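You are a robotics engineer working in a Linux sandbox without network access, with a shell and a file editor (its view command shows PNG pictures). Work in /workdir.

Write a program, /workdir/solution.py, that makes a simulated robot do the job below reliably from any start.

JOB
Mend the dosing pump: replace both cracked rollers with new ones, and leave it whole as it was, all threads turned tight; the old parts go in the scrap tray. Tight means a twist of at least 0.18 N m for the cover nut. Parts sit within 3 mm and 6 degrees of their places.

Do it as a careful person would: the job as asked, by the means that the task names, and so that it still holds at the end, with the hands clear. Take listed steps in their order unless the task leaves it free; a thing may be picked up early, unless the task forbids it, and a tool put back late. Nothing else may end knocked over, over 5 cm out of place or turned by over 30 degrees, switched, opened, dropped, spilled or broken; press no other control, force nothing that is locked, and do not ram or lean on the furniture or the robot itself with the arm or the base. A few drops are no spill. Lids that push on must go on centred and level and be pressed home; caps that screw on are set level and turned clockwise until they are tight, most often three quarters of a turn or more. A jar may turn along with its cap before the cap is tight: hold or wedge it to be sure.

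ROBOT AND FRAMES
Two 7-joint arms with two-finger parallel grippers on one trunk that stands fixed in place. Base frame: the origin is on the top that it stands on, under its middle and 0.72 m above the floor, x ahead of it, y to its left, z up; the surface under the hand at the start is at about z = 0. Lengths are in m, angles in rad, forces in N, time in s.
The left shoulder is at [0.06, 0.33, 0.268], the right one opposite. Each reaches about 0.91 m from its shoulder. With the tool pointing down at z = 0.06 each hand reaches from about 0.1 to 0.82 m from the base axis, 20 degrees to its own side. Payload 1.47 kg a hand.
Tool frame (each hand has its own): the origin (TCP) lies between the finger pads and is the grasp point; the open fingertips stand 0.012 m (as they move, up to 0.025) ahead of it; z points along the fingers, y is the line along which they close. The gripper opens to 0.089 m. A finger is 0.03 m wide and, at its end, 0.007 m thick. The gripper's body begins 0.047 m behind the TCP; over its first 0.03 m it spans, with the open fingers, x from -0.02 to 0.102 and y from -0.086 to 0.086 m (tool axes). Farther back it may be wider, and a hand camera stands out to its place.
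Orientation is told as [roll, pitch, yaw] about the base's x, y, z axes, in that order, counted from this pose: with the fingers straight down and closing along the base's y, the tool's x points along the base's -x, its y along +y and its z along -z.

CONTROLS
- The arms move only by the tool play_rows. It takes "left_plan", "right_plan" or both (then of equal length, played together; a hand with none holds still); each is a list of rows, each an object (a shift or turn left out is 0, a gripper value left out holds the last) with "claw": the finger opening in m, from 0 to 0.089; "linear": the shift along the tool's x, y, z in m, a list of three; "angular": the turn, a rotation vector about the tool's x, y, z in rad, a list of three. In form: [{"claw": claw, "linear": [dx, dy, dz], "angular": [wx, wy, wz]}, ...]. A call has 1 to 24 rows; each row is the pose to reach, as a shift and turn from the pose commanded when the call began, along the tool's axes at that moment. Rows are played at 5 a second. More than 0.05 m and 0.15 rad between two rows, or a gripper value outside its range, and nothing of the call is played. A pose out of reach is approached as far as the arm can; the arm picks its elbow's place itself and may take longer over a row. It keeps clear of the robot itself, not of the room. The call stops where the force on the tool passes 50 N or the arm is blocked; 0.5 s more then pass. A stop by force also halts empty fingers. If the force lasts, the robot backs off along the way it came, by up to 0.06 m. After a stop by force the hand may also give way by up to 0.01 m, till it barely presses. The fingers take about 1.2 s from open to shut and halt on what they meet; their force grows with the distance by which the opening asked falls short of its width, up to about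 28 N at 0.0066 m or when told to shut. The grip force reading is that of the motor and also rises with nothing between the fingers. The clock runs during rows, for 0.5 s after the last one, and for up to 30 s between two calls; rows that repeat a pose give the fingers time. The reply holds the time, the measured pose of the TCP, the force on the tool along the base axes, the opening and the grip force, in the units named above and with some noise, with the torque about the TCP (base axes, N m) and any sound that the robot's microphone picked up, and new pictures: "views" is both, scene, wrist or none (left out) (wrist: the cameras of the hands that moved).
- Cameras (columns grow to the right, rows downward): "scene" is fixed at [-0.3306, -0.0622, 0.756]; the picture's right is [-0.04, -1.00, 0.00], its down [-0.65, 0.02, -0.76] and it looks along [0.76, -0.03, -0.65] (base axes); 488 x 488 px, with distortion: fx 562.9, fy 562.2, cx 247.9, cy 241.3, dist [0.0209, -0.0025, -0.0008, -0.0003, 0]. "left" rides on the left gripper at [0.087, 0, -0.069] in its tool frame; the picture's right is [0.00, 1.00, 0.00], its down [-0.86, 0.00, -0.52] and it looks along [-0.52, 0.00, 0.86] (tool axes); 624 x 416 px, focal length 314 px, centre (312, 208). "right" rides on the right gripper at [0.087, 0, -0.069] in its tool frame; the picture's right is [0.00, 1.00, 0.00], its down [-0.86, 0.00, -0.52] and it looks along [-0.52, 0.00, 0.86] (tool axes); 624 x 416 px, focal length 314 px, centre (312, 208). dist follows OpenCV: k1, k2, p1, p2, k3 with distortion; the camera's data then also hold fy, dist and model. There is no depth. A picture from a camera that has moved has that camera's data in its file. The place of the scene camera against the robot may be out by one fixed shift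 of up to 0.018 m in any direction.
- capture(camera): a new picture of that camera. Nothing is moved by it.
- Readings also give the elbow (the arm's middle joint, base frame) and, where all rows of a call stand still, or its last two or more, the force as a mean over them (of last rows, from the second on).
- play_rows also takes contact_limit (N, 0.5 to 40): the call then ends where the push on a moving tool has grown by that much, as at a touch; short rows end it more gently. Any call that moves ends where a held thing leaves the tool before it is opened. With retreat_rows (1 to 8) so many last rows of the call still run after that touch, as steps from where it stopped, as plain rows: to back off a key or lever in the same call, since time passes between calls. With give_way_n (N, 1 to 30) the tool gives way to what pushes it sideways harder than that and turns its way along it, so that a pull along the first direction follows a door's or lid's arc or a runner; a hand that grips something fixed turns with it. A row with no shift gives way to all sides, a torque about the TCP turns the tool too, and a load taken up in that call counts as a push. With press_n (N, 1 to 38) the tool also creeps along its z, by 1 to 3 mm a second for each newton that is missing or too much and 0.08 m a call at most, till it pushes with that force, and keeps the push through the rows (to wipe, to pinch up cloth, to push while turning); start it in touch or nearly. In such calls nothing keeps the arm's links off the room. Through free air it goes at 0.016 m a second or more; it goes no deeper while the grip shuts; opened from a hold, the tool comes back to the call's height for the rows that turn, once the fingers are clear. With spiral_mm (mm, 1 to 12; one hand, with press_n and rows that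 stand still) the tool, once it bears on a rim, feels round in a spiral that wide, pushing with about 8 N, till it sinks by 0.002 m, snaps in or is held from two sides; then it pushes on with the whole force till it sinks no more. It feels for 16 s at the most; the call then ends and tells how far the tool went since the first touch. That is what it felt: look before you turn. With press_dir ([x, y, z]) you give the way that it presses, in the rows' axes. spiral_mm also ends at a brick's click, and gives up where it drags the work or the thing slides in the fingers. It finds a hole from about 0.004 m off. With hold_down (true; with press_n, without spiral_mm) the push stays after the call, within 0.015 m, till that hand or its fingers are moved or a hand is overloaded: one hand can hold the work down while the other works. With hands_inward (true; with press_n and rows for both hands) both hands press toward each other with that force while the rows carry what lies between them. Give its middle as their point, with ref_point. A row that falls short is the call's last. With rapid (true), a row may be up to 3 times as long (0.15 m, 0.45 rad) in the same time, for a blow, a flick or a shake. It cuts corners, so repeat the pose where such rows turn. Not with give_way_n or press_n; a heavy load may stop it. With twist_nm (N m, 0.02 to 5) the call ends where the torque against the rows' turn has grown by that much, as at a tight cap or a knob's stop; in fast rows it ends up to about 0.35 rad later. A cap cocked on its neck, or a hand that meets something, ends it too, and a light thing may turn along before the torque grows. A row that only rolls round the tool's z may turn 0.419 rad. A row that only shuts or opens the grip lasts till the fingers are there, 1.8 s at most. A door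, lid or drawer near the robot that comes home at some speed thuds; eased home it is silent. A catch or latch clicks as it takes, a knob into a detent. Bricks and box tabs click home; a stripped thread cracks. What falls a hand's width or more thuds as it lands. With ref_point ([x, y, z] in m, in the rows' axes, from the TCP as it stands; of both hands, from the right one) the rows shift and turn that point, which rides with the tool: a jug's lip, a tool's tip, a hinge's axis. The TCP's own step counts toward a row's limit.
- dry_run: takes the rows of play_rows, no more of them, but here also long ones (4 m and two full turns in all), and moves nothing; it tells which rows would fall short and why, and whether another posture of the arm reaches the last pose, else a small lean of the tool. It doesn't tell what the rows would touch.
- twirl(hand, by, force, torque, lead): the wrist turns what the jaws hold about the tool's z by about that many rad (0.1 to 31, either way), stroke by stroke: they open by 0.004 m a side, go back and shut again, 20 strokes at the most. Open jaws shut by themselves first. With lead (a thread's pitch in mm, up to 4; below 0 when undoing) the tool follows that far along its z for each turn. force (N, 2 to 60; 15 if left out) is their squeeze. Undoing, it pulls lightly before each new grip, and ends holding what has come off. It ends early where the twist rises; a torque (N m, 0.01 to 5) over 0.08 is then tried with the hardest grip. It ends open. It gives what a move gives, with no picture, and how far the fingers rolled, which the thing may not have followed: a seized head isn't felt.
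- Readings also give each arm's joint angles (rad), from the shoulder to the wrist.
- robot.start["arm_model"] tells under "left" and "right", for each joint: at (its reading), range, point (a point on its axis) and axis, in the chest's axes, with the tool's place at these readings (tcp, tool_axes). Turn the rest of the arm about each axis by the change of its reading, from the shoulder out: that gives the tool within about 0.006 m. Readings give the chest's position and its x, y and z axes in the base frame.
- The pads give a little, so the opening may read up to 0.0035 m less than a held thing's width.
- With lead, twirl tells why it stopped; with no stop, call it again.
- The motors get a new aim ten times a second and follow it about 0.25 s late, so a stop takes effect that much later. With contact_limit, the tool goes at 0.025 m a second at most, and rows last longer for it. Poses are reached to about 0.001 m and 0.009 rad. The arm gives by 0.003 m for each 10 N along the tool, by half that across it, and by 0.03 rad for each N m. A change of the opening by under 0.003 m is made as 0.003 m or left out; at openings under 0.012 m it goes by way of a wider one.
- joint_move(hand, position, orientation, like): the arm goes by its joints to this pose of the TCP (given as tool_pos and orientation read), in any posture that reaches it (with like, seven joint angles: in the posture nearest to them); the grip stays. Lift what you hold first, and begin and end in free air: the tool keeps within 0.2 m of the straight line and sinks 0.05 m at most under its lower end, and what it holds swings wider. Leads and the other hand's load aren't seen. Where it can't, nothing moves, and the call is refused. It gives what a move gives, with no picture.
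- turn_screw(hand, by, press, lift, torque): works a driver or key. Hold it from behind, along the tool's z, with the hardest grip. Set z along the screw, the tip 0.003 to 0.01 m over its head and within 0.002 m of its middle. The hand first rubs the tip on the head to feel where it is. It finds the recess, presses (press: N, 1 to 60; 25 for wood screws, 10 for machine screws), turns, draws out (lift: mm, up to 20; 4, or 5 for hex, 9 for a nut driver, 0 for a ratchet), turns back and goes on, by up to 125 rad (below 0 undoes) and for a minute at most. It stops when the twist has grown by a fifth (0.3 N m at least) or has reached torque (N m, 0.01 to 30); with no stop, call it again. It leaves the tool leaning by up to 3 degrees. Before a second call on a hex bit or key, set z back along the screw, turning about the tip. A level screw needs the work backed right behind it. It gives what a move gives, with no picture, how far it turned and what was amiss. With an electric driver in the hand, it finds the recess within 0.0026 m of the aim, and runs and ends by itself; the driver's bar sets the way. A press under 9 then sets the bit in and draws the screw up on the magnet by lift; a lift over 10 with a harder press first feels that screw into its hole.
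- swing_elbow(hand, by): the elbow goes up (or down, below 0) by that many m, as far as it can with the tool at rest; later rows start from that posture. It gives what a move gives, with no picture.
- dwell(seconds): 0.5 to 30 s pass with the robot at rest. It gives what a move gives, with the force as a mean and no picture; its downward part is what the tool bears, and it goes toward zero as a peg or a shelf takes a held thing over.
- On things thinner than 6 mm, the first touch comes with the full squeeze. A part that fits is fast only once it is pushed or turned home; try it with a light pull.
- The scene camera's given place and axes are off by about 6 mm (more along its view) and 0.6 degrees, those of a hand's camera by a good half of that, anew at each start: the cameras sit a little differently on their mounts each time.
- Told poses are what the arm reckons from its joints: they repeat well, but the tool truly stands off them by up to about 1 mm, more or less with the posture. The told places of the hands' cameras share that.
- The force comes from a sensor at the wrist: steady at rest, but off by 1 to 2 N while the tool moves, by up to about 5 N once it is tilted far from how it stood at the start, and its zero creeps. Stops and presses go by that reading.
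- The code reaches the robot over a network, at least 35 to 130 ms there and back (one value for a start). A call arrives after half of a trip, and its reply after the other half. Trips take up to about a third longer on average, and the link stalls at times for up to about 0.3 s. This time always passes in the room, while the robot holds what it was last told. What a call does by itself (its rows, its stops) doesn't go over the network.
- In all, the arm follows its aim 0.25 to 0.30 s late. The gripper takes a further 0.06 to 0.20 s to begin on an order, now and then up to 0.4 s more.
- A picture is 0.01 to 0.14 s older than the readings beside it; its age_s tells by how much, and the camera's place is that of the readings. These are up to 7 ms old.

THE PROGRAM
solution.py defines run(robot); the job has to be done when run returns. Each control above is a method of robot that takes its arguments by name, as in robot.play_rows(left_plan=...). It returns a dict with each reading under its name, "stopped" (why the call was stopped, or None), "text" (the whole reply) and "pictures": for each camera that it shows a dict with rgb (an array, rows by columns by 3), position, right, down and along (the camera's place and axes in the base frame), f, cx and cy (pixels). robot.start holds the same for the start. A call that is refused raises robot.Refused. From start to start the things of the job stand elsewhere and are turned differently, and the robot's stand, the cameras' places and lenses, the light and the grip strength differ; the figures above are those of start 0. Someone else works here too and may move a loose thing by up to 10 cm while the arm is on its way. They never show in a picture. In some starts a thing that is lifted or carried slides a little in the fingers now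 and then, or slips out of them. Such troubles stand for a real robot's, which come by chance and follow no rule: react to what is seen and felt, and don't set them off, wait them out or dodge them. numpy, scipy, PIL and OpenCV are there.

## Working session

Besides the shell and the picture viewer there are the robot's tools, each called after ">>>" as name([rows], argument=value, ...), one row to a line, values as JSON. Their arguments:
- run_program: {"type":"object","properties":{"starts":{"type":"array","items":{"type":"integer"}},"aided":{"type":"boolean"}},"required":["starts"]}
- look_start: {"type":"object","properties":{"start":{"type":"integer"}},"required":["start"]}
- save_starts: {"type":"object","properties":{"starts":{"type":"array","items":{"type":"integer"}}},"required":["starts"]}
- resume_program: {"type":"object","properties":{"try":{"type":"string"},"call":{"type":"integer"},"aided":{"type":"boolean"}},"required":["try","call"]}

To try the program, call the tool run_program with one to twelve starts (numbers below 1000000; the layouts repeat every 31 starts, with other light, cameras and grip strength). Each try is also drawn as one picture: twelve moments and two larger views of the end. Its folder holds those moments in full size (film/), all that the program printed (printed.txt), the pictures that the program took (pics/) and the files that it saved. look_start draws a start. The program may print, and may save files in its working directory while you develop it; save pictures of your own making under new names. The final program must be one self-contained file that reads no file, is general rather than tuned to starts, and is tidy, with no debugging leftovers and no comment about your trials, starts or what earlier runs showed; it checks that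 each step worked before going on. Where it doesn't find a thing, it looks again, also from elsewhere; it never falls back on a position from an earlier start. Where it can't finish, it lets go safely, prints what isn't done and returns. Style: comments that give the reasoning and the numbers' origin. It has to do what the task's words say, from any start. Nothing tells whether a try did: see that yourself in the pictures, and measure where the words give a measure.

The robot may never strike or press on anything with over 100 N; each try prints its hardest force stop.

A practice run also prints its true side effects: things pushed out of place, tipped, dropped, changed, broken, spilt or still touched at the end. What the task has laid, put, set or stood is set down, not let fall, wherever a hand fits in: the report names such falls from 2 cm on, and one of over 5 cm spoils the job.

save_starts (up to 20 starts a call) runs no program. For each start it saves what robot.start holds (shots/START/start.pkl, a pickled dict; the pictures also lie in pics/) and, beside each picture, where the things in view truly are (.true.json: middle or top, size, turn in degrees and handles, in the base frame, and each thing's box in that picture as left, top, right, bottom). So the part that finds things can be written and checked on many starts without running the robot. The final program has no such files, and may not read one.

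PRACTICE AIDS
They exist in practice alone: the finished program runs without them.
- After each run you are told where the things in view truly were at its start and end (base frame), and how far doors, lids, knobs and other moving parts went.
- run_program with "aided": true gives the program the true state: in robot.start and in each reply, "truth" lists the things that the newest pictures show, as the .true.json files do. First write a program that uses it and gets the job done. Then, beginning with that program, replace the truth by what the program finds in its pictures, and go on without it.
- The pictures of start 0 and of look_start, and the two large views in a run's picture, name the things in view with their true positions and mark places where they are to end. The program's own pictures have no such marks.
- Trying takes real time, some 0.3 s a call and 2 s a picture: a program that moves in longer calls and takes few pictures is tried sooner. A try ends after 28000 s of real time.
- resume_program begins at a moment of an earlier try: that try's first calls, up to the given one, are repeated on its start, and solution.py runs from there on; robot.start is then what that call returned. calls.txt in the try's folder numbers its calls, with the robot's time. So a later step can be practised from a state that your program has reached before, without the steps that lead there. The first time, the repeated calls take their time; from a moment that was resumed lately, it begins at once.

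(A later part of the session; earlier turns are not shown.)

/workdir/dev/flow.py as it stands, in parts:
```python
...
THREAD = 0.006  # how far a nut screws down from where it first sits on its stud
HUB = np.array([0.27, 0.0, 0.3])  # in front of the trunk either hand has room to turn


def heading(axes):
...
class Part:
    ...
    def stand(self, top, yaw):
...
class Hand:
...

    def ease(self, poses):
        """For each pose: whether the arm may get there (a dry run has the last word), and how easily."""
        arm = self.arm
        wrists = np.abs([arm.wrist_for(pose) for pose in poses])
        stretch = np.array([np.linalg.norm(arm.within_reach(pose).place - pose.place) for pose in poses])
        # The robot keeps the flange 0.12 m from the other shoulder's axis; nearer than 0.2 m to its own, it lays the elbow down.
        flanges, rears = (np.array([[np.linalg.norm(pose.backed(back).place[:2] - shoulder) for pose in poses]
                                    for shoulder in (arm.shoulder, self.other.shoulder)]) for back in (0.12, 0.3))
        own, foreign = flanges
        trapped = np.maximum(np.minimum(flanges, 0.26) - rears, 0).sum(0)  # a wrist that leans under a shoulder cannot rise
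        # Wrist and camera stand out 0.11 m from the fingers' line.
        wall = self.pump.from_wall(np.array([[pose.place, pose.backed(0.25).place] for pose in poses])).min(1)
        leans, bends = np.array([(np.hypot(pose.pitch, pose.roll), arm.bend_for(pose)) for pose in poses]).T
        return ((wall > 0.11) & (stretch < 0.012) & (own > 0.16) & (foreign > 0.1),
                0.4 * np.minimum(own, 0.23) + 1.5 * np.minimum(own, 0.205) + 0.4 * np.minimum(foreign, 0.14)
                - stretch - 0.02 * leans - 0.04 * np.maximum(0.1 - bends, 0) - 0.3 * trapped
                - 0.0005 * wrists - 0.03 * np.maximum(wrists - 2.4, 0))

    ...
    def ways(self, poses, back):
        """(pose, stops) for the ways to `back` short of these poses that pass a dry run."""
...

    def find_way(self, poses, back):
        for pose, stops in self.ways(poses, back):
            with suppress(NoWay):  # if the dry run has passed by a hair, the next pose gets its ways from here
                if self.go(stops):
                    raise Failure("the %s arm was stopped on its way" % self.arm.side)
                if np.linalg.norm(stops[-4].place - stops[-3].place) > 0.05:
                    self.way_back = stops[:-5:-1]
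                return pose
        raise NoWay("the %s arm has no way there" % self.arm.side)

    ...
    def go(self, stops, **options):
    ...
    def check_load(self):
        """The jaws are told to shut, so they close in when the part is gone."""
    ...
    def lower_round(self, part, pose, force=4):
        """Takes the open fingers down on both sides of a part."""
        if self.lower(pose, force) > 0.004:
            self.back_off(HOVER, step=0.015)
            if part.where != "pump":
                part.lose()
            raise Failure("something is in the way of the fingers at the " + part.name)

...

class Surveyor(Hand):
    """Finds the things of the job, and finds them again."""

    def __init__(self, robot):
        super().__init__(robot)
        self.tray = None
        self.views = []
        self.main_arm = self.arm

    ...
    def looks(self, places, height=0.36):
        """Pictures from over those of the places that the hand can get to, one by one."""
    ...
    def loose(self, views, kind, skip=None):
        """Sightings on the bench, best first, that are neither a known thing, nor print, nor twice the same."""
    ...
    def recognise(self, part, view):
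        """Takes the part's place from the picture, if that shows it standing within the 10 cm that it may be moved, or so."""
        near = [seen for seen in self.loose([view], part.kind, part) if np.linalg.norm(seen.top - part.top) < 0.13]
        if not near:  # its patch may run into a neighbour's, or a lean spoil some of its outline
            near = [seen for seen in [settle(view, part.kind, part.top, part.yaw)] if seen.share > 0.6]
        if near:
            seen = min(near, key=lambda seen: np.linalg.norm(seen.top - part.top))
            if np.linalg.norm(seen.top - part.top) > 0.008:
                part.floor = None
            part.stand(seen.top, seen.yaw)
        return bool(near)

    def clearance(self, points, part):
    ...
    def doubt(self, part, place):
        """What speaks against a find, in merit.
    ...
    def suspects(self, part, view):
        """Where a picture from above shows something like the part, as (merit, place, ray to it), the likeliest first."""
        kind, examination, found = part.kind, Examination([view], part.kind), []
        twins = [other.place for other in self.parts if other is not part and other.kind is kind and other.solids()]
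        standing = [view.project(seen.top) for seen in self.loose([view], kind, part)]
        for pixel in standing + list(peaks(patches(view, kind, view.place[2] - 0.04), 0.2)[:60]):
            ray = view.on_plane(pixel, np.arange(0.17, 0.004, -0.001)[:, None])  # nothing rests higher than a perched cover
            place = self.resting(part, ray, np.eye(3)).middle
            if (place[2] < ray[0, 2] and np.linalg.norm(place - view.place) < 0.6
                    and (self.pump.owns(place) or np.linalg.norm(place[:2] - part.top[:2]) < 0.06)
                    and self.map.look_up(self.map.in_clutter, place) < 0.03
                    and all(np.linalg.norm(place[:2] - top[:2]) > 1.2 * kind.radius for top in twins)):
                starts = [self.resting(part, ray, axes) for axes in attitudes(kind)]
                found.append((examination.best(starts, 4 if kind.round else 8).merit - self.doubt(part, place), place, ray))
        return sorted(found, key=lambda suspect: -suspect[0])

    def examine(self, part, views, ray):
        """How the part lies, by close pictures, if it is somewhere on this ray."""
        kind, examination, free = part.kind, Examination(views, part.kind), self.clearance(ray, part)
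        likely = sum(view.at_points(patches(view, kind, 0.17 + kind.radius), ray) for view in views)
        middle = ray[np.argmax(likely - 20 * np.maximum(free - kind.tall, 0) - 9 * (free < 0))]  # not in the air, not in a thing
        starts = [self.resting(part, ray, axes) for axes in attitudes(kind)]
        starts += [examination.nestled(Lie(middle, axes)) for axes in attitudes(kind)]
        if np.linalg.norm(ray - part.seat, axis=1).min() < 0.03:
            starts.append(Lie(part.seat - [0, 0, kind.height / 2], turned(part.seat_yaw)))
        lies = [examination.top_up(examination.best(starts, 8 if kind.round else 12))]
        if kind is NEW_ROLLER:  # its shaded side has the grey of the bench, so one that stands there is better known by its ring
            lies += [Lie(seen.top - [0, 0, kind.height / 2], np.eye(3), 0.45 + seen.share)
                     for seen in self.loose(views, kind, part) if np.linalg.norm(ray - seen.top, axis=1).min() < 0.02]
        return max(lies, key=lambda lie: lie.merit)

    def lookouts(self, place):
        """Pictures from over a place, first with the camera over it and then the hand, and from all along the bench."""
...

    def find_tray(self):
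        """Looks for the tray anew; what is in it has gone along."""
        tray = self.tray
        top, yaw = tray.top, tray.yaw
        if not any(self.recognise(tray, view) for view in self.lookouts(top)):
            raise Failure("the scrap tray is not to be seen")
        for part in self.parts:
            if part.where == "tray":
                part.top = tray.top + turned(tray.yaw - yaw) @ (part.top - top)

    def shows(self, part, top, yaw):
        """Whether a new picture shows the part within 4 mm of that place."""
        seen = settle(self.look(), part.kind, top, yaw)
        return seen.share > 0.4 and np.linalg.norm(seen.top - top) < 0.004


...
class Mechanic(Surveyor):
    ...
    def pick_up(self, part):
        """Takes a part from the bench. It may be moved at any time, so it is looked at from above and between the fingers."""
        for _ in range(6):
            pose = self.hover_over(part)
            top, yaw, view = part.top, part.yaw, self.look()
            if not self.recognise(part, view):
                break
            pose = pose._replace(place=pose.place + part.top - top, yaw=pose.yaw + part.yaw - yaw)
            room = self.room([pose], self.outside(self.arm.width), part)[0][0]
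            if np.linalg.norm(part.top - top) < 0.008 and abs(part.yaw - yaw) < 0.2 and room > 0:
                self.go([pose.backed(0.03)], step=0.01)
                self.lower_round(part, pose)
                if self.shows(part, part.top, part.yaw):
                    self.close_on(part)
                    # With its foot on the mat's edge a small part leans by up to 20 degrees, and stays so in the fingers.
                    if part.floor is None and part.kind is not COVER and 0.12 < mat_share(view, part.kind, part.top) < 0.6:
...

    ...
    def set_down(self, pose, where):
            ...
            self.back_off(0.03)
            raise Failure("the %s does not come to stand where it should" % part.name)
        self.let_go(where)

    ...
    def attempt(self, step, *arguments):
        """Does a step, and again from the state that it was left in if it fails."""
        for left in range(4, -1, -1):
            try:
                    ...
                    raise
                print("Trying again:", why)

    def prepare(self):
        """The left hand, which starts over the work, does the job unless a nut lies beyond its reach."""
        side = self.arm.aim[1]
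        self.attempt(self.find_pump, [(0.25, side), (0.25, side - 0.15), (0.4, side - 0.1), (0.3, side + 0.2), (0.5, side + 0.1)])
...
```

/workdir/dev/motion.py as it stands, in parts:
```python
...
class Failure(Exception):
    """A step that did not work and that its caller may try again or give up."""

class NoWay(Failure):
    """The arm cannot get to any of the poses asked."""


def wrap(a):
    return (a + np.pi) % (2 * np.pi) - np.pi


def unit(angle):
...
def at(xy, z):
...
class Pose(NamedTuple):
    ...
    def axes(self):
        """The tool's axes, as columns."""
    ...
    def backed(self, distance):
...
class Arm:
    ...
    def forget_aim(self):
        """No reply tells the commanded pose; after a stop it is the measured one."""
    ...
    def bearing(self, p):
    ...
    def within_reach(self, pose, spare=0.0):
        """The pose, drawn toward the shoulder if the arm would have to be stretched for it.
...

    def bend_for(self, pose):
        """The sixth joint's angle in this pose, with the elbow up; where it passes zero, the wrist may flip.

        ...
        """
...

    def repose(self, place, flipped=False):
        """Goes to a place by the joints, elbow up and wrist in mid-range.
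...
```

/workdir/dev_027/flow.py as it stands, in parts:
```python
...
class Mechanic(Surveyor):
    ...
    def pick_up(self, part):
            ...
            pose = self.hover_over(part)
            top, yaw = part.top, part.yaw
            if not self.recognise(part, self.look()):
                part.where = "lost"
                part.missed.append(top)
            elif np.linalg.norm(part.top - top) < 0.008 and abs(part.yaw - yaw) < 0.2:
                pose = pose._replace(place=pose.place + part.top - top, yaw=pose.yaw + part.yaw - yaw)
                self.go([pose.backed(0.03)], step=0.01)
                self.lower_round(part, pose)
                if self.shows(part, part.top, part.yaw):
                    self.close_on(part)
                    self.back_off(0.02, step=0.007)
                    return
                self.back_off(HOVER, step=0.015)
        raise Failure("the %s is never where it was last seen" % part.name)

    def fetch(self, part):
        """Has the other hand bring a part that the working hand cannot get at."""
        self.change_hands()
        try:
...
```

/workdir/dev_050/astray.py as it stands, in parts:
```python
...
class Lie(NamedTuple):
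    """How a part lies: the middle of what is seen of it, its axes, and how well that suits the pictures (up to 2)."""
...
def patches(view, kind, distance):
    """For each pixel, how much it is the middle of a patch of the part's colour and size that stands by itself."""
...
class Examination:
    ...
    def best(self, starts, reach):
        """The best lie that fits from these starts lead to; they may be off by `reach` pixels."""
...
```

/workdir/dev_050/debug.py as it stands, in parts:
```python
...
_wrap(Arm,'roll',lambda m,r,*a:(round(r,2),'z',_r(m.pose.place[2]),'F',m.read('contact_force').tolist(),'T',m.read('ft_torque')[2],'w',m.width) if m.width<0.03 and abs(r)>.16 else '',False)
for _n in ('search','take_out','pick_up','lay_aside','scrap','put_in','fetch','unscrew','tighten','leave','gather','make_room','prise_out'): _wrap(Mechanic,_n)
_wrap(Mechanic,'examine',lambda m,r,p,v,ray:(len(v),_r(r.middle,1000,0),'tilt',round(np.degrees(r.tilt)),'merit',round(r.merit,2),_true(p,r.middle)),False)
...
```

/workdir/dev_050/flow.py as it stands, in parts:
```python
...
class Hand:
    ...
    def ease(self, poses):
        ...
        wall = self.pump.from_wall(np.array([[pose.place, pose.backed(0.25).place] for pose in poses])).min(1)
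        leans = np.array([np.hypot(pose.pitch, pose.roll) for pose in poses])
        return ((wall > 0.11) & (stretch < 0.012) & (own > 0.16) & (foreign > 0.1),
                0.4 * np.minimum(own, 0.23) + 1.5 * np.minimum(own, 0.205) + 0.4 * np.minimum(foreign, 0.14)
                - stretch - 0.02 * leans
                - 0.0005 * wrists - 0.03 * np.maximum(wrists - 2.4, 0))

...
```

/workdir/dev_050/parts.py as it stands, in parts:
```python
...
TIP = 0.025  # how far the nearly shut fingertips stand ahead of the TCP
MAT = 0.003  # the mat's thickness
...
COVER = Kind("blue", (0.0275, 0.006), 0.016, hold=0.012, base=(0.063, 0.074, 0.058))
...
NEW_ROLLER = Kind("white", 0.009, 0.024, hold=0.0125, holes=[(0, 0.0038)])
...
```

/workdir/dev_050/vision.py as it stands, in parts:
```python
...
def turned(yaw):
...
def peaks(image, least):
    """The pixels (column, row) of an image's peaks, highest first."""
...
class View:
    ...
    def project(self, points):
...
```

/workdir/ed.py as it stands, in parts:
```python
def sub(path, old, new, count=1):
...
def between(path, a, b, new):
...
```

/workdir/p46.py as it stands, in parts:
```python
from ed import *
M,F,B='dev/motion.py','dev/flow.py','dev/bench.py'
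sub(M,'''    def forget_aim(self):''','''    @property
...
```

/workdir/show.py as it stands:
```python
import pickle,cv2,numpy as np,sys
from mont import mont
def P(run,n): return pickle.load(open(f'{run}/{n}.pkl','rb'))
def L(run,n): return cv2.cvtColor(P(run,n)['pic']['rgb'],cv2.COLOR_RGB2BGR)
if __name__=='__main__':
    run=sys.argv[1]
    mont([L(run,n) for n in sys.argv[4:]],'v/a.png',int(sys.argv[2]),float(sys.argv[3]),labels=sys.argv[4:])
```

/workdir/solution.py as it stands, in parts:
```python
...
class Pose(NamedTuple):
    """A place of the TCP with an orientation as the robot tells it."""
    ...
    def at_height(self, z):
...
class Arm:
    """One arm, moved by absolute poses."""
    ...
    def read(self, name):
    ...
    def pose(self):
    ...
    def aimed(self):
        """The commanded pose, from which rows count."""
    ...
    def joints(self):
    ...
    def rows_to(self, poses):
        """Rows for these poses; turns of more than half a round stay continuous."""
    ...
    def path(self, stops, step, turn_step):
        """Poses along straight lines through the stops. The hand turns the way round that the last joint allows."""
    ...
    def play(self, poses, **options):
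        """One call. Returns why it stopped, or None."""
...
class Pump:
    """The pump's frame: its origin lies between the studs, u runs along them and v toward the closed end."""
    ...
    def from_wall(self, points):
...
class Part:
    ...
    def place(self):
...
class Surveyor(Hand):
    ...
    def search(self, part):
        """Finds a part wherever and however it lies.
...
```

```bash
cd /workdir; cat dev/e16.py; cat > dev/e17.py <<'E'

def run(robot):
    arm=Arm(robot,'left'); pump=Pump([0.3616,-0.2036],-0.789)
    def show(tag): print(tag,np.round(arm.pose.place,3).tolist(),np.round(arm.pose[1:],2).tolist(),'q',arm.joints.round(2).tolist(),'elbow',arm.read('elbow').round(3).tolist(),'wall %.3f'%pump.from_wall(arm.read('elbow')),arm.reply.get('stopped'),[l for l in arm.reply['text'].split('\n') if 'leant' in l])
    show('start')
    goal=Pose(np.array([0.29,0.125,0.3]),0.0,0.45); first=arm.aimed.at_height(0.3)
    print(robot.dry_run(left_plan=arm.rows_to(arm.path([first,goal],0.05,0.25))))
    poses=arm.path([first,first,goal,goal,goal],0.035,0.14)
    for k in range(0,len(poses),3):
        st=arm.play(poses[k:k+3]); show(k)
        if st or pump.from_wall(arm.read('elbow'))<0.13: break
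    robot.capture(camera='scene')
E
cat dev/{head,motion,vision,parts,astray,bench,flow}.py dev/e17.py > solution.py; python3 - <<'E'
import glob,re,numpy as np
exec(open('/workdir/t_lib.py').read())
seen={}
for f in sorted(glob.glob('runs/0[2-5]*_start*/log.txt')):
    s=int(re.findall(r'start(\d+)',f)[0])%31
    m=re.search(r"measure_pump -> \(\[([-\d.]+), ([-\d.]+)\], ([-\d.]+).*'(left|right)'",open(f).read())
    if m: seen[s]=(Pump([float(m.group(1))/1000,float(m.group(2))/1000],float(m.group(3))),m.group(4))
for s,(p,sd) in sorted(seen.items()): print(s,sd,p.place.round(2),round(np.degrees(p.yaw)),'wall L %.2f R %.2f'%(p.from_wall(np.array([0.06,0.33])),p.from_wall(np.array([0.06,-0.33]))))
E
```

```text
def run(robot):
    m=Mechanic(robot); _S['m']=m; a=m.arm
    print(a.pose, a.joints)
    for place in ([0.186,0.036,0.43],[0.27,0,0.43],[0.35,-0.05,0.43],[0.4,0.1,0.43],[0.3,0.2,0.43]):
        try:
            a.repose(np.array(place)); print('ok',place,a.joints); break
        except robot.Refused as e: print('refused',place,e)
0 left [ 0.36 -0.2 ] -45 wall L 0.23 R 0.69
1 left [ 0.16 -0.1 ] -90 wall L 0.49 R 0.49
2 left [ 0.26 -0.15] -90 wall L 0.59 R 0.59
3 left [ 0.36 -0.2 ] -45 wall L 0.23 R 0.69
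4 left [ 0.26 -0.15] -90 wall L 0.59 R 0.59
5 right [ 0.36 -0.27] -45 wall L 0.18 R 0.64
6 left [ 0.36 -0.2 ] 315 wall L 0.22 R 0.69
7 left [ 0.26 -0.15] -90 wall L 0.59 R 0.59
8 left [ 0.26 -0.15] -90 wall L 0.59 R 0.59
9 right [ 0.36 -0.27] -45 wall L 0.18 R 0.64
10 left [0.15 0.04] -180 wall L 0.68 R 0.02
11 left [ 0.26 -0.25] -90 wall L 0.59 R 0.59
12 left [ 0.21 -0.2 ] -90 wall L 0.54 R 0.54
13 left [ 0.26 -0.15] -90 wall L 0.59 R 0.59
14 left [ 0.21 -0.2 ] -90 wall L 0.54 R 0.54
15 left [ 0.21 -0.2 ] -90 wall L 0.54 R 0.54
16 right [ 0.36 -0.28] -45 wall L 0.18 R 0.64
17 left [ 0.26 -0.15] -90 wall L 0.59 R 0.59
18 left [ 0.26 -0.15] -90 wall L 0.59 R 0.59
19 left [ 0.26 -0.15] -90 wall L 0.59 R 0.59
20 left [ 0.21 -0.15] -90 wall L 0.54 R 0.54
21 left [ 0.16 -0.15] -90 wall L 0.49 R 0.49
22 left [ 0.26 -0.25] -90 wall L 0.59 R 0.59
23 right [ 0.36 -0.27] 315 wall L 0.18 R 0.64
24 left [ 0.26 -0.15] -90 wall L 0.59 R 0.59
25 left [ 0.26 -0.15] -90 wall L 0.59 R 0.59
26 left [ 0.26 -0.15] -90 wall L 0.59 R 0.59
27 left [ 0.26 -0.15] -90 wall L 0.59 R 0.59
28 left [ 0.26 -0.15] -90 wall L 0.59 R 0.59
29 left [ 0.16 -0.15] -90 wall L 0.49 R 0.49
30 left [ 0.21 -0.2 ] -90 wall L 0.54 R 0.54
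```

>>> resume_program(try="053_start372", call=146, aided=true)

```text
start 372: the program ran to its end; ended at 311 s after 7 calls; force stops 0; side effects: none; picture: runs/054_start372/film.png
truly, at the start (base frame, m): pump tube middle [0.361, -0.205, 0.063], turned -45.0 degrees; roller middle [0.182, -0.208, 0.012], turned -163.0 degrees; roller middle [0.219, -0.136, 0.015], turned -68.0 degrees; rotor bar middle [0.369, -0.197, 0.082], turned -45.0 degrees; pump cover middle [0.362, -0.204, 0.088], turned -45.0 degrees; rotor cap middle [0.369, -0.197, 0.094], turned -45.0 degrees; cover nut middle [0.318, -0.16, 0.118], turned -45.0 degrees; cover nut middle [0.406, -0.248, 0.118], turned -45.0 degrees; cracked roller middle [0.355, -0.182, 0.065], turned -45.0 degrees; cracked roller middle [0.384, -0.211, 0.065], turned -45.0 degrees; scrap top [0.245, -0.001, 0.007], turned 23.0 degrees; scrap tray middle [0.245, -0.001, 0.018], turned 23.0 degrees; leaflet middle [0.49, 0.145, 0.133], turned -53.0 degrees
truly, at the end (base frame, m): pump tube middle [0.361, -0.205, 0.063], turned -45.0 degrees; roller middle [0.182, -0.208, 0.012], turned -163.0 degrees; roller middle [0.219, -0.136, 0.015], turned -68.0 degrees; rotor bar middle [0.204, 0.119, 0.008], turned 24.0 degrees; pump cover middle [0.085, -0.134, 0.039], turned 60.0 degrees; rotor cap middle [0.496, -0.16, 0.01], turned 20.0 degrees; cover nut middle [0.38, -0.035, 0.012], turned 127.0 degrees; cover nut middle [0.455, -0.11, 0.012], turned 129.0 degrees; cracked roller middle [0.355, -0.182, 0.065], turned -45.0 degrees; cracked roller middle [0.384, -0.211, 0.065], turned -45.0 degrees; scrap top [0.245, -0.001, 0.007], turned 23.0 degrees; scrap tray middle [0.245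, -0.001, 0.018], turned 23.0 degrees; leaflet middle [0.49, 0.145, 0.133], turned -53.0 degrees
ach': '', 'truth': [{'name': 'pump tube', 'centre': [0.361, -0.205, 0.063], 'size': [0.08, 0.103, 0.024], 'yaw': -45.0, 'tilt': 0, 'foot_top_z': [0.051, 0.075]}, {'name': 'roller', 'centre': [0.182, -0.208, 0.012], 'size': [0.018, 0.018, 0.024], 'yaw': -163.0, 'tilt': 0, 'foot_top_z': [0.0, 0.024]}, {'name': 'roller', 'centre': [0.219, -0.136, 0.015], 'size': [0.018, 0.018, 0.024], 'yaw': -68.0, 'tilt': 0, 'foot_top_z': [0.003, 0.027]}, {'name': 'rotor bar', 'centre': [0.204, 0.119, 0.008], 'size': [0.06, 0.02, 0.01], 'yaw': 24.0, 'tilt': 0, 'foot_top_z': [0.003, 0.013]}, {'name': 'pump cover', 'centre': [0.085, -0.134, 0.039], 'size': [0.148, 0.126, 0.074], 'yaw': 60.0, 'tilt': 1, 'foot_top_z': [-0.001, 0.078]}, {'name': 'rotor cap', 'centre': [0.496, -0.16, 0.01], 'size': [0.018, 0.018, 0.013], 'yaw': 20.0, 'tilt': 0, 'foot_top_z': [0.003, 0.016]}, {'name': 'cover nut', 'centre': [0.38, -0.035, 0.012], 'size': [0.026, 0.026, 0.018], 'yaw': 127.0, 'tilt': 0, 'foot_top_z': [0.003, 0.022]}, {'name': 'cover nut', 'centre': [0.455, -0.11, 0.012], 'size': [0.026, 0.026, 0.018], 'yaw': 129.0, 'tilt': 0, 'foot_top_z': [0.003, 0.022]}, {'name': 'cracked roller', 'centre': [0.355, -0.182, 0.065], 'size': [0.018, 0.018, 0.024], 'yaw': -45.0, 'tilt': 0, 'foot_top_z': [0.053, 0.077]}, {'name': 'cracked roller', 'centre': [0.384, -0.211, 0.065], 'size': [0.018, 0.018, 0.024], 'yaw': -45.0, 'tilt': 0, 'foot_top_z': [0.053, 0.077]}, {'name': 'scrap', 'top': [0.245, -0.001, 0.007], 'size': [0.114, 0.144], 'yaw': 23.0}, {'name': 'scrap tray', 'centre': [0.245, -0.001, 0.018], 'size': [0.12, 0.15, 0.03], 'yaw': 23.0, 'tilt': 0, 'foot_top_z': [0.003, 0.033]}, {'name': 'leaflet', 'centre': [0.49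, 0.145, 0.133], 'size': [0.42, 0.193, 0.265], 'yaw': -53.0, 'tilt': 0, 'foot_top_z': [0.0, 0.265]}], 'pictures': {}}
0 [0.2, 0.125, 0.176] [-2.87, 0.0, 0.0] q [0.99, -0.78, -0.02, 2.83, -0.01, 1.08, 1.25] elbow [-0.032, 0.471, 0.514] wall 0.194 None []
3 [0.201, 0.125, 0.27] [-2.87, 0.0, 0.0] q [0.99, -0.82, -0.01, 2.59, -0.01, 1.38, 1.25] elbow [-0.037, 0.48, 0.506] wall 0.191 None []
6 [0.204, 0.124, 0.3] [-3.01, 0.02, -0.0] q [1.03, -0.81, -0.04, 2.49, -0.05, 1.45, 1.14] elbow [-0.028, 0.482, 0.509] wall 0.183 None []
9 [0.215, 0.125, 0.3] [2.86, 0.07, -0.0] q [1.15, -0.84, -0.12, 2.52, -0.14, 1.41, 0.8] elbow [-0.01, 0.5, 0.502] wall 0.158 None []
12 [0.226, 0.125, 0.3] [2.45, 0.12, 0.0] q [1.25, -0.9, -0.22, 2.55, -0.23, 1.37, 0.44] elbow [0.009, 0.522, 0.49] wall 0.129 None []
```

```bash
cd /workdir; ./lg.sh 053_start362 | grep -B7 -A4 "LEANT" | cut -c1-260; echo; ./lg.sh 042_start218 | grep -B7 -A3 "leant" | cut -c1-260 | head -30; python3 -c "print(362%31,218%31)"; cat dev/drop3.py dev/drop4.py dev/lim.py
```

```text
[946 1110s]   approach -> ([-36.0, -270.0, 135.0], -180, 0.9, 0.0, 'room', [40.0, 40.0, 12.0], 'q', [1.6, 1.1, 0.9, 1.1, -1.4, 1.9, 2.4])
[947 1110s]   examine -> (3, [72.0, -276.0, 10.0], 'tilt', 64, 'merit', (0.61), 'err [-100.0, -147.5, -67.0] tilt 0 dyaw -58')
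[947 1110s]   ranked 16 of 108 0.1 s
[948 1114s]    swing_elbow [1.578, 1.066, 0.878, 1.121, -1.393, 1.943, 2.363]
[948 1114s]    swing_elbow {'hand': 'left', 'by': 0.15} None ['left hand out of reach, approached as far as the arm can: row 1'] p [-36.0, -270.8, 136.6] F [-0.5, -1.1, -0.6] w 0.04
[949 1114s]   dry 9 : row 2, 3, 4, 6, 7, 8, 9 (row 2: the arm would meet the other arm; short by 0.013 m and 0.0 rad; another posture of the arm reaches the last pose)
[950 1114s]   dry 16 : row 2, 3, 4, 5, 6, 7, 8, 9, 10, 11, 12, 13, 14, 15, 16 (row 2: the arm would meet the other arm; short by 0.013 m and 0.0 rad; another posture of the arm reaches 
LEANT 977 the left wrist leant on something, up to 8 N
[978 1131s]   approach -> ([115.0, -217.0, 197.0], 40, 0.9, 0.0, 'room', [40.0, 40.0, 27.0], 'q', [0.5, 0.8, 0.8, 1.5, -2.7, -0.8, 1.5])
[979 1131s]   ranked 6 of 44 0.0 s
[983 1142s]    joint_move [0.977, -0.239, 0.023, 1.709, 0.003, 1.672, -0.002]
[984 1142s]   dry 17 : row 9, 10, 11, 12, 13, 14, 15, 16, 17 (row 9: the arm would meet the robot's body; short by 0.021 m and 0.052 rad; another posture of the arm reaches the last pos

right_contact_force: [0.1, 0.4, 0.1]
right_ft_torque: [-0.05, 0.01, 0.0]
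right_grip_width: 0.089
right_grasp_force: 0.1
right_joint angles: [2.091, 0.286, -2.932, 1.745, 0.058, 1.672, -0.056]
right_elbow: [0.0531, -0.2958, 0.5638]
left joints allow a turn about the tool's z of: [2.618, -2.443]
the left forearm leant on something, up to 23 N
chest position: [0.0, -0.0001, 0.2681]
chest axes: [[1.0, 0.0, 0.0], [0.0, 1.0, 0.0], [0.0, 0.0, 1.0]]
stops so far: 1
21 1
GUARD_N,GUARD_S=1400,2000
def DROP(part,n,rnd): return n<=1 and rnd.random()<(0.45 if part.kind is NUT else 0.6)
_prep=Mechanic.prepare
Mechanic.prepare=lambda self:_prep(self)[:4]
GUARD_N,GUARD_S=1400,2200
def DROP(part,n,rnd):
    if part.kind is NEW_ROLLER: return n==1 and rnd.random()<0.25
    if part.kind is OLD_ROLLER: return n==1 and rnd.random()<0.1
    if part.kind is BAR: return n<=2 and rnd.random()<0.15
    return n==2 and rnd.random()<(0.35 if part.kind is NUT else 0.45)
Mechanic.tighten=lambda self,nut:None
GUARD_N,GUARD_S=1000,1900
```

```bash
cd /workdir; rm -rf dev_053; cp -r dev dev_053; python3 - <<'E'
from ed import *
M='dev/motion.py'; F='dev/flow.py'
sub(M,'''class NoWay(Failure):
    """The arm cannot get to any of the poses asked."""
''','''class NoWay(Failure):
    """The arm cannot get to any of the poses asked."""


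class Blocked(Failure):
    """The hand has met something where nothing was thought to be."""
''')
between(M,'    def bend_for(self, pose):','    def repose(self','''    def posture_for(self, pose):
        """The sixth joint's angle (where it passes zero, the wrist may flip) and the elbow's x and y, with the elbow up.

        By the arm's model the upper arm is 0.298 m long and the forearm 0.351 m, 0.222 rad off its own axis.
        """
        wrist, fingers = pose.backed(0.25).place, pose.axes[:, 2]
        outward = unit(self.bearing(wrist))
        lean = np.arctan2(fingers[:2] @ outward, -fingers[2])
        out = np.linalg.norm(wrist[:2] - self.shoulder) - 0.076 * np.cos(lean)
        up = wrist[2] - 0.076 * np.sin(lean) - 0.268
        span, slope = np.hypot(out, up), np.arctan2(up, out)
        upper, fore = (np.arccos(np.clip((a ** 2 + span ** 2 - b ** 2) / (2 * a * span), -1, 1))
                       for a, b in ((0.298, 0.351), (0.351, 0.298)))
        return np.pi / 2 - 0.222 - fore + slope - lean, *(self.shoulder + 0.298 * np.cos(slope + upper) * outward)

    def raise_elbow(self):
        if self.joints[5] > 0.2:  # a swing would flip a wrist that is straight
            with suppress(self.robot.Refused):
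                self.reply = self.robot.swing_elbow(hand=self.side, by=0.15)
                self.forget_aim()

    def mend_posture(self, drift=0.7):
        """Over many moves the elbow drifts sideways and down; up, it is clear of the room and the wrist keeps its range."""
        # The elbow is stretched at 0.4 rad, and beyond that it bends the wrong way. Flipping back needs free air.
        if self.joints[3] < 0.45 or (self.flipped and (self.aim[2] > 0.28 or not drift)):
            with suppress(self.robot.Refused):  # the posture then stays, and each move is tried dry before it is made
                self.repose(self.within_reach(Pose(at(self.aim, 0.43), 0.0), 0.03).place)
        elif abs(self.joints[2]) > drift:
            self.raise_elbow()

''')
sub(F,'''HUB = np.array([0.27, 0.0, 0.3])  # in front of the trunk either hand has room to turn
''','''HUB = np.array([0.27, 0.0, 0.3])  # in front of the trunk either hand has room to turn
OVER_LOOSE = COVER.tall + MAT + TIP + 0.01  # from this height of the TCP up, the fingers pass over every loose thing
''')
sub(F,'''        leans, bends = np.array([(np.hypot(pose.pitch, pose.roll), arm.bend_for(pose)) for pose in poses]).T
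        return ((wall > 0.11) & (stretch < 0.012) & (own > 0.16) & (foreign > 0.1),
''','''        leans = np.array([np.hypot(pose.pitch, pose.roll) for pose in poses])
        postures = np.array([arm.posture_for(pose) for pose in poses])
        bends, elbows = postures[:, 0], postures[:, 1:]
        return ((wall > 0.11) & (self.elbow_room(elbows) > 0.02) & (stretch < 0.012) & (own > 0.16) & (foreign > 0.1),
''')
sub(F,'''    def ease(self, poses):''','''    def elbow_room(self, elbow):
        """How much nearer to the wall the elbow, which stands out 0.1 m round its joint, may come from this place."""
        return self.pump.from_wall(elbow) - min(0.1, self.pump.from_wall(self.arm.shoulder)) if self.pump else 1.0

    def ease(self, poses):''')
sub(F,'''        arm = self.arm
        for height in least + np.arange(0, 0.4, 0.015):
''','''        arm = self.arm
        if np.linalg.norm((end.place - start.place)[:2]) > 0.06:  # a loose thing may have been moved into the way
            least = max(least, OVER_LOOSE)
        for height in least + np.arange(0, 0.4, 0.015):
''')
sub(F,'''    def find_way(self, poses, back):
        for pose, stops in self.ways(poses, back):
            with suppress(NoWay):  # if the dry run has passed by a hair, the next pose gets its ways from here
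                if self.go(stops):
                    raise Failure("the %s arm was stopped on its way" % self.arm.side)
''','''    def travel(self, stops):
        """Follows a route, and feels its way on the last of it, where a loose thing may have been moved to.

        The elbow drifts by up to 15 mm a row, so near the wall the calls are short and it is raised between them.
        """
        arm, goal, stopped = self.arm, stops[-1], None
        high = goal.at_height(np.clip(OVER_LOOSE, goal.place[2], max(stops[-2].place[2], goal.place[2])))
        poses = arm.path(stops[:-1] + [high], 0.035, 0.14)
        while poses and not stopped:
            if self.elbow_room(arm.read("elbow")) < 0.06:
                arm.raise_elbow()
            count = int(np.clip(self.elbow_room(arm.read("elbow")) / 0.015, 3, 24))
            stopped, poses = arm.play(poses[:count]), poses[count:]
            self.check_load()
        if stopped or (high.place[2] > goal.place[2] and self.go([goal], step=0.005, contact_limit=10)):
            raise Blocked("the %s arm was stopped on its way" % arm.side)

    def find_way(self, poses, back):
        for pose, stops in self.ways(poses, back):
            with suppress(NoWay):  # if the dry run has passed by a hair, the next pose gets its ways from here
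                self.travel(stops)
''')
sub(F,'''raise Failure("something is in the way of the fingers at the " + part.name)''','''raise Blocked("something is in the way of the fingers at the " + part.name)''')
sub(F,'''raise Failure("the %s does not come to stand where it should" % part.name)''','''raise Blocked("the %s does not come to stand where it should" % part.name)''')
sub(F,'''                self.go([pose.backed(0.03)], step=0.01)
''','''                self.go([pose.backed(0.03)], step=0.005, contact_limit=8)
''')
sub(F,'''            if np.linalg.norm(seen.top - part.top) > 0.008:
                part.floor = None
            part.stand(seen.top, seen.yaw)
        return bool(near)
''','''            top, yaw = part.top, part.yaw
            if np.linalg.norm(seen.top - top) > 0.008:
                part.floor = None
            part.stand(seen.top, seen.yaw)
            for scrap in self.parts:
                if part is self.tray and scrap.where == "tray":  # it has gone along
                    scrap.top = part.top + turned(part.yaw - yaw) @ (scrap.top - top)
        return bool(near)

    def review(self):
        """Sees from above where the loose things stand that may have been moved to where the hand is."""
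        place = self.arm.aim
        near = [part for part in self.parts
                if part.where == "bench" and np.linalg.norm((part.top - place)[:2]) < 0.2 + part.kind.radius]
        for view in self.looks([place + [0.09, 0, 0]] if near else [], 0.3):
            for part in near:
                self.recognise(part, view)
''')
between(F,'    def find_tray(self):','    def shows(self','''    def find_tray(self):
        if not any(self.recognise(self.tray, view) for view in self.lookouts(self.tray.top)):
            raise Failure("the scrap tray is not to be seen")

''')
sub(F,'''        standing = [view.project(seen.top) for seen in self.loose([view], kind, part)]
        for pixel in standing + list(peaks(patches(view, kind, view.place[2] - 0.04), 0.2)[:60]):
''','''        pixels = [(view.project(seen.top), ring_merit(kind, seen)) for seen in self.loose([view], kind, part)]
        pixels += [(pixel, 0.0) for pixel in peaks(patches(view, kind, view.place[2] - 0.04), 0.2)[:60]]
        for pixel, least in pixels:
''')
sub(F,'''                found.append((examination.best(starts, 4 if kind.round else 8).merit - self.doubt(part, place), place, ray))
''','''                merit = max(examination.best(starts, 4 if kind.round else 8).merit, least)
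                found.append((merit - self.doubt(part, place), place, ray))
''')
sub(F,'''        if kind is NEW_ROLLER:  # its shaded side has the grey of the bench, so one that stands there is better known by its ring
            lies += [Lie(seen.top - [0, 0, kind.height / 2], np.eye(3), 0.45 + seen.share)
                     for seen in self.loose(views, kind, part) if np.linalg.norm(ray - seen.top, axis=1).min() < 0.02]
''','''        lies += [Lie(seen.top - [0, 0, kind.height / 2], np.eye(3), ring_merit(kind, seen))
                 for seen in self.loose(views, kind, part) if np.linalg.norm(ray - seen.top, axis=1).min() < 0.02]
''')
sub(F,'''class Surveyor(Hand):''','''def ring_merit(kind, seen):
    """A white roller's shaded side has the grey of the bench, so one that stands there is better known by its ring."""
    return 0.45 + seen.share if kind is NEW_ROLLER else 0.0


class Surveyor(Hand):''')
sub(F,'''        for left in range(4, -1, -1):''','''        for left in range(6, -1, -1):''')
sub(F,'''                print("Trying again:", why)
''','''                print("Trying again:", why)
                if isinstance(why, Blocked):
                    with suppress(Failure):
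                        self.review()
''')
E
sed -i "s/for _n in ('search',/for _n in ('review','search',/" dev/debug.py
cat dev/astray.py; ./lg.sh 053_start363 | sed -n '/TESTDROP cover/,$p' | cut -c1-230 | head -50
```

```text
# ---------------------------------------------------------------- parts that lie anyhow

class Lie(NamedTuple):
    """How a part lies: the middle of what is seen of it, its axes, and how well that suits the pictures (up to 2)."""

    middle: np.ndarray
    axes: np.ndarray
    merit: float = 0.0

    @property
    def tilt(self):
        return np.arccos(np.clip(self.axes[2, 2], -1, 1))

    def points(self, shape, kind):
        """The points of a shape whose origin is the centre of the part's top."""
        return self.middle + (shape + [0, 0, kind.height / 2]) @ self.axes.T

    def floor(self, kind):
        """The height of the part's lowest point or, if it lies on something, of the highest floor: the tray's."""
        return min(self.points(kind.skin, kind)[:, 2].min(), 0.007)

    def upside_down(self):
        return self._replace(axes=self.axes * [1, -1, -1])

    def facing(self, view):
        """The cosine between the part's top and the way to the camera."""
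        return self.axes[:, 2] @ (view.place - self.middle) / np.linalg.norm(view.place - self.middle)


def likeness(view, kind):
    """For each pixel, from 0 to 1, how much it has the part's colour."""
    if kind is not NEW_ROLLER:
        return view.mask(kind.colour).astype(np.float32)
    light = np.log(view.light + 10)  # its lit side is a fifth brighter than the bench, at the least
    return view.mask("white") * np.clip(6 * (light - np.log(view.background(view.light) + 10)), 0, 1)


def patches(view, kind, distance):
    """For each pixel, how much it is the middle of a patch of the part's colour and size that stands by itself."""
    scale = view.focal / distance
    image = blurred(likeness(view, kind) * view.open, 0.5 * scale * np.sqrt(kind.half.prod()))
    return image - ring_values(image, 1.8 * scale * kind.half[0])[9]


def attitudes(kind):
    """Ways that a part may lie, close enough together for a fit to get from one of them to the truth."""
    yaws = lambda count: np.arange(count) * np.pi / count
    if kind.round:
        angles = [(0, 0)] + [(np.pi / 2, yaw) for yaw in yaws(6)] + [(0.7, 2 * yaw) for yaw in yaws(4)]
    else:
        angles = [(tilt, yaw) for tilt in (0, np.pi / 2) for yaw in yaws(8)]
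    return [Rot.from_euler("xz", pair).as_matrix() for pair in angles]


class Examination:
    """Works out how a part lies from some pictures of it."""

    def __init__(self, views, kind):
        self.views, self.kind = views, kind
        self.images = [blurred(likeness(view, kind), 1.5) for view in views]

    def nestled(self, lie):
        """The lie, shifted by up to 12 mm so that most of the body has the part's colour."""
        steps = np.linspace(-0.012, 0.012, 9)
        shifts = np.stack(np.meshgrid(steps, steps, steps), -1).reshape(-1, 3)
        points = shifts[:, None] + 0.1 * lie.middle + 0.9 * lie.points(self.kind.shape[::3], self.kind)
        score = sum(view.sample(image, view.project(points)).mean(1) for view, image in zip(self.views, self.images))
        return lie._replace(middle=lie.middle + shifts[np.argmax(score - 10 * np.linalg.norm(shifts, axis=1))])

    def filled(self, lie):
        """How much more of the part's colour lies within its outline than in a band round it."""
        shares, body = [], [lie.points(self.kind.shape, self.kind)]
        for view, image in zip(self.views, self.images):
            inner, outer = view.covered(body, 0), view.covered(body, 6)
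            shares.append((2 * image[inner].sum() - image[outer].sum()) / max(inner.sum(), 1))
        return np.mean(shares)

    def fitted(self, lie, reaches):
        """Shifts and turns the model freely until its outline, and that of an end in sight, lie on the pictures' edges."""
        kind, half = self.kind, np.array([0, 0, self.kind.height / 2])
        moved = lambda x: (lie.middle + x[:3], Rot.from_rotvec(x[3:]).as_matrix() @ lie.axes)
        for reach in reaches:
            edges = []
            for view in self.views:
                outlines, facing = [(kind.shape + half, None)], lie.facing(view)
                if abs(facing) > 0.3:
                    outlines += [(shape + np.sign(facing) * half, tint) for shape, tint in kind.face]
                edges += [(view, outline_edges(view, shape, lie.middle, lie.axes, tint, reach)) for shape, tint in outlines]
            misses = lambda pose: np.concatenate([edge_misses(view, found, *pose) for view, found in edges])
            x = least_squares(lambda x: np.concatenate([misses(moved(x)), x * [100, 100, 100, 3, 3, 3]]), np.zeros(6),
                              loss="soft_l1", f_scale=reach / 6, x_scale=[1e-3] * 3 + [0.1] * 3, max_nfev=8).x
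            lie = Lie(*moved(x))
        share = (np.abs(misses(lie[:2])) < 1.0).sum() / sum(max(found[3], 0.5 * OUTLINE_POINTS) for _, found in edges)
        return lie._replace(merit=share + self.filled(lie))

    def best(self, starts, reach):
        """The best lie that fits from these starts lead to; they may be off by `reach` pixels."""
        merit = lambda lie: lie.merit
        rough = sorted((self.fitted(lie, (reach, 0.6 * reach)) for lie in starts), key=merit)
        return max((self.fitted(lie, (max(0.5 * reach, 3), 3, 3)) for lie in rough[-4:]), key=merit)

    def hollow(self, lie):
        """From 1 if the top shows a dark hole in its middle to -1 if it is plain; 0 if it is not in sight."""
        votes = [0.0]
        for view in self.views:
            if lie.facing(view) > 0.2:
                middle, rim = (view.at_points(view.light + 5, lie.points(circle(radius, 0), self.kind))
                               for radius in (0.002, 0.7 * self.kind.radius))
                votes.append(np.clip(5 * (0.8 - np.percentile(middle, 30) / np.median(rim)), -1, 1))
        return max(votes, key=abs)

    def top_up(self, lie):
        """Gives the name of top to the closed end of a nut or cap, and to the upper side of any other part."""
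        if self.kind.blind:
            wrong = self.hollow(lie) > self.hollow(lie.upside_down())
        else:
            wrong = lie.axes[2, 2] < 0
        return lie.upside_down() if wrong else lie
[377 675s]   TESTDROP cover z 232.3
[378 680s]    play_rows {} test drop [] p [262.6, -250.0, 215.5] F [0.0, -0.6, 0.9] w 0.0
[378 680s]  FAIL put_in the cover slipped out of the fingers
Trying again: the cover slipped out of the fingers
[378 680s] search cover
[382 688s]   approach -> ([331.0, -207.0, 300.0], 0, 0.45, 0.0, 'room', [40.0, 40.0, 40.0], 'q', [0.7, 0.9, 0.6, 0.7, -0.0, 1.9, -2.0])
[383 688s]   suspects -> [([267.0, -79.0, 67.0], (1.61)), ([260.0, -84.0, 67.0], (1.61)), ([275.0, -86.0, 67.0], (1.6))]
[383 688s]   ranked 86 of 108 0.1 s
[385 693s]   approach -> ([242.0, -79.0, 240.0], 0, 0, 0.0, 'room', [40.0, 40.0, 40.0], 'q', [0.5, -0.1, 0.6, 2.1, 0.1, 1.1, -2.0])
[386 693s]   ranked 30 of 44 0.1 s
[388 696s]   approach -> ([263.0, -104.0, 240.0], 80, 0, 0.0, 'room', [40.0, 40.0, 40.0], 'q', [0.5, 0.0, 0.7, 2.0, -0.0, 1.1, -0.6])
[389 696s]   ranked 22 of 28 0.0 s
[391 700s]   approach -> ([291.0, -88.0, 240.0], 160, 0, 0.0, 'room', [40.0, 40.0, 40.0], 'q', [0.5, 0.0, 0.6, 2.0, -0.0, 1.1, 0.7])
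[392 700s]   examine -> (3, [268.0, -86.0, 76.0], 'tilt', 74, 'merit', (1.37), 'err [4.7, 26.4, -71.6] tilt 68 dyaw 9')
[392 700s]   search -> ('astray', [267.7, -85.6, 91.1])
[392 700s] gather cover
[392 700s]  FAIL gather no grip on the cover has room
[392 700s] make_room cover
[392 700s] pick_up nut
[392 700s]   ranked 0 of 468 2.6 s
[392 700s]   ranked 0 of 468 2.3 s
[392 700s]  FAIL pick_up there is no room for the left hand
[392 700s]  FAIL make_room there is no room for the left hand
[392 700s] prise_out cover
[392 700s]  FAIL prise_out no grip on the cover has room
[392 700s] fetch cover
[396 710s]    swing_elbow [0.499, -0.33, 0.433, 2.135, 0.145, 1.312, -0.129]
[396 710s]    swing_elbow {'hand': 'left', 'by': 0.15} None ['left hand out of reach, approached as far as the arm can: row 1'] p [269.7, -0.1, 300.1] F [-0.1, -0.6, 0.9] w 0.0401
[396 710s] park
[397 715s]   park -> ('left', [328.8, 597.8, 430.2], [-0.133, -0.328, -0.499, 1.742, -0.157, 1.686, 0.024])
[398 720s]    joint_move [-0.737, -0.278, -0.038, 1.744, -0.01, 1.67, 0.007]
[398 720s] gather cover
[398 720s]  FAIL gather no grip on the cover has room
[398 720s] make_room cover
[398 720s] pick_up nut
[398 720s]   ranked 0 of 468 2.3 s
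[398 720s]   ranked 0 of 468 2.3 s
[398 720s]  FAIL pick_up there is no room for the right hand
[398 720s]  FAIL make_room there is no room for the right hand
[398 720s] prise_out cover
[398 720s]  FAIL prise_out no grip on the cover has room
[403 732s]    swing_elbow [0.546, -0.323, 0.391, 2.133, 0.129, 1.312, -0.113]
[403 732s]    swing_elbow {'hand': 'right', 'by': 0.15} None ['right hand out of reach, approached as far as the arm can: row 1'] p [270.7, -0.0, 300.6] F [0.6, -0.2, 0.2] w 0.0887
[403 732s] park
[405 740s]    joint_move [2.115, 0.278, -2.953, 1.737, 0.054, 1.679, -0.054]
[405 740s]   park -> ('right', [328.5, -599.0, 430.4], [2.115, 0.278, -2.953, 1.737, 0.054, 1.679, -0.054])
[405 740s]  FAIL fetch the fingers cannot get at the cover
Trying again: the fingers cannot get at the cover
[405 740s] gather cover
[405 740s]  FAIL gather no grip on the cover has room
```

```bash
cd /workdir; ./build.sh dev/lim.py; cat t29.py | head -30
```

```text
2288 solution.py
from dset import *
import time
class FA(Arm):
    def __init__(s,side): s.side=side; s.sign=1 if side=='left' else -1; s.shoulder=np.array([.06,.33*s.sign])
class NoMap:
    height=0
    def distance(s,p): return np.ones(p.shape[:-1])
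def fake(pump,side='left'):
    m=Mechanic.__new__(Mechanic); m.pump=pump; m.held=None; m.arm=FA(side); m.other=FA('right' if side=='left' else 'left')
    m.feet=[Foot(m.arm.shoulder),Foot(m.other.shoulder)]; m.trunk=m.feet+[Solid((0,0,.6),0,(.05,.05),.05)]; m.map=NoMap(); m.parts=[]; m.felt=[]
    return m
def test(m,part):
    for (width,choices),play in product(any_grips(part.kind,part.lie),(0.008,0.045)):
        t=time.time(); o=min(width+play,.089); R=m.tight_grips(part,[p for p,_ in choices],width,o)
        print(width,o,len(R),'%.0fs'%(time.time()-t))
        for p,g in list(zip(R,m.margins(part,R,width,o) if R else []))[:4]: print('   m%.1f y%.0f p%.2f r%.2f'%(g*1000,np.degrees(p.yaw)%360,p.pitch,p.roll),np.round((part.lie.middle-p.place)@p.axes*1000,1))
if __name__=='__main__':
  m=fake(Pump((0.162,-0.15),-np.pi/2))
  part=Part('new roller',NEW_ROLLER,(0.076,-0.254,0.027),0,'astray'); part.lie=Lie(part.top-[0,0,.012],turned(0.3)); m.parts=[part]
  test(m,part)
  m=fake(Pump((0.26,-0.15),-np.pi/2)); m.parts=[part,Part('new roller',NEW_ROLLER,m.pump.point(-.0205,.01,.077),0,'pump')]
  part.lie=Lie(m.pump.point(.008,-.025,.063),np.eye(3)); test(m,part)
  m=fake(Pump((0.26,-0.15),-np.pi/2)); part=Part('bar',BAR,(0.105,-0.272,0.01),0,'astray'); m.parts=[part]
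  part.lie=Lie(part.top-[0,0,.005],turned(float(sys.argv[1]))); test(m,part)
```

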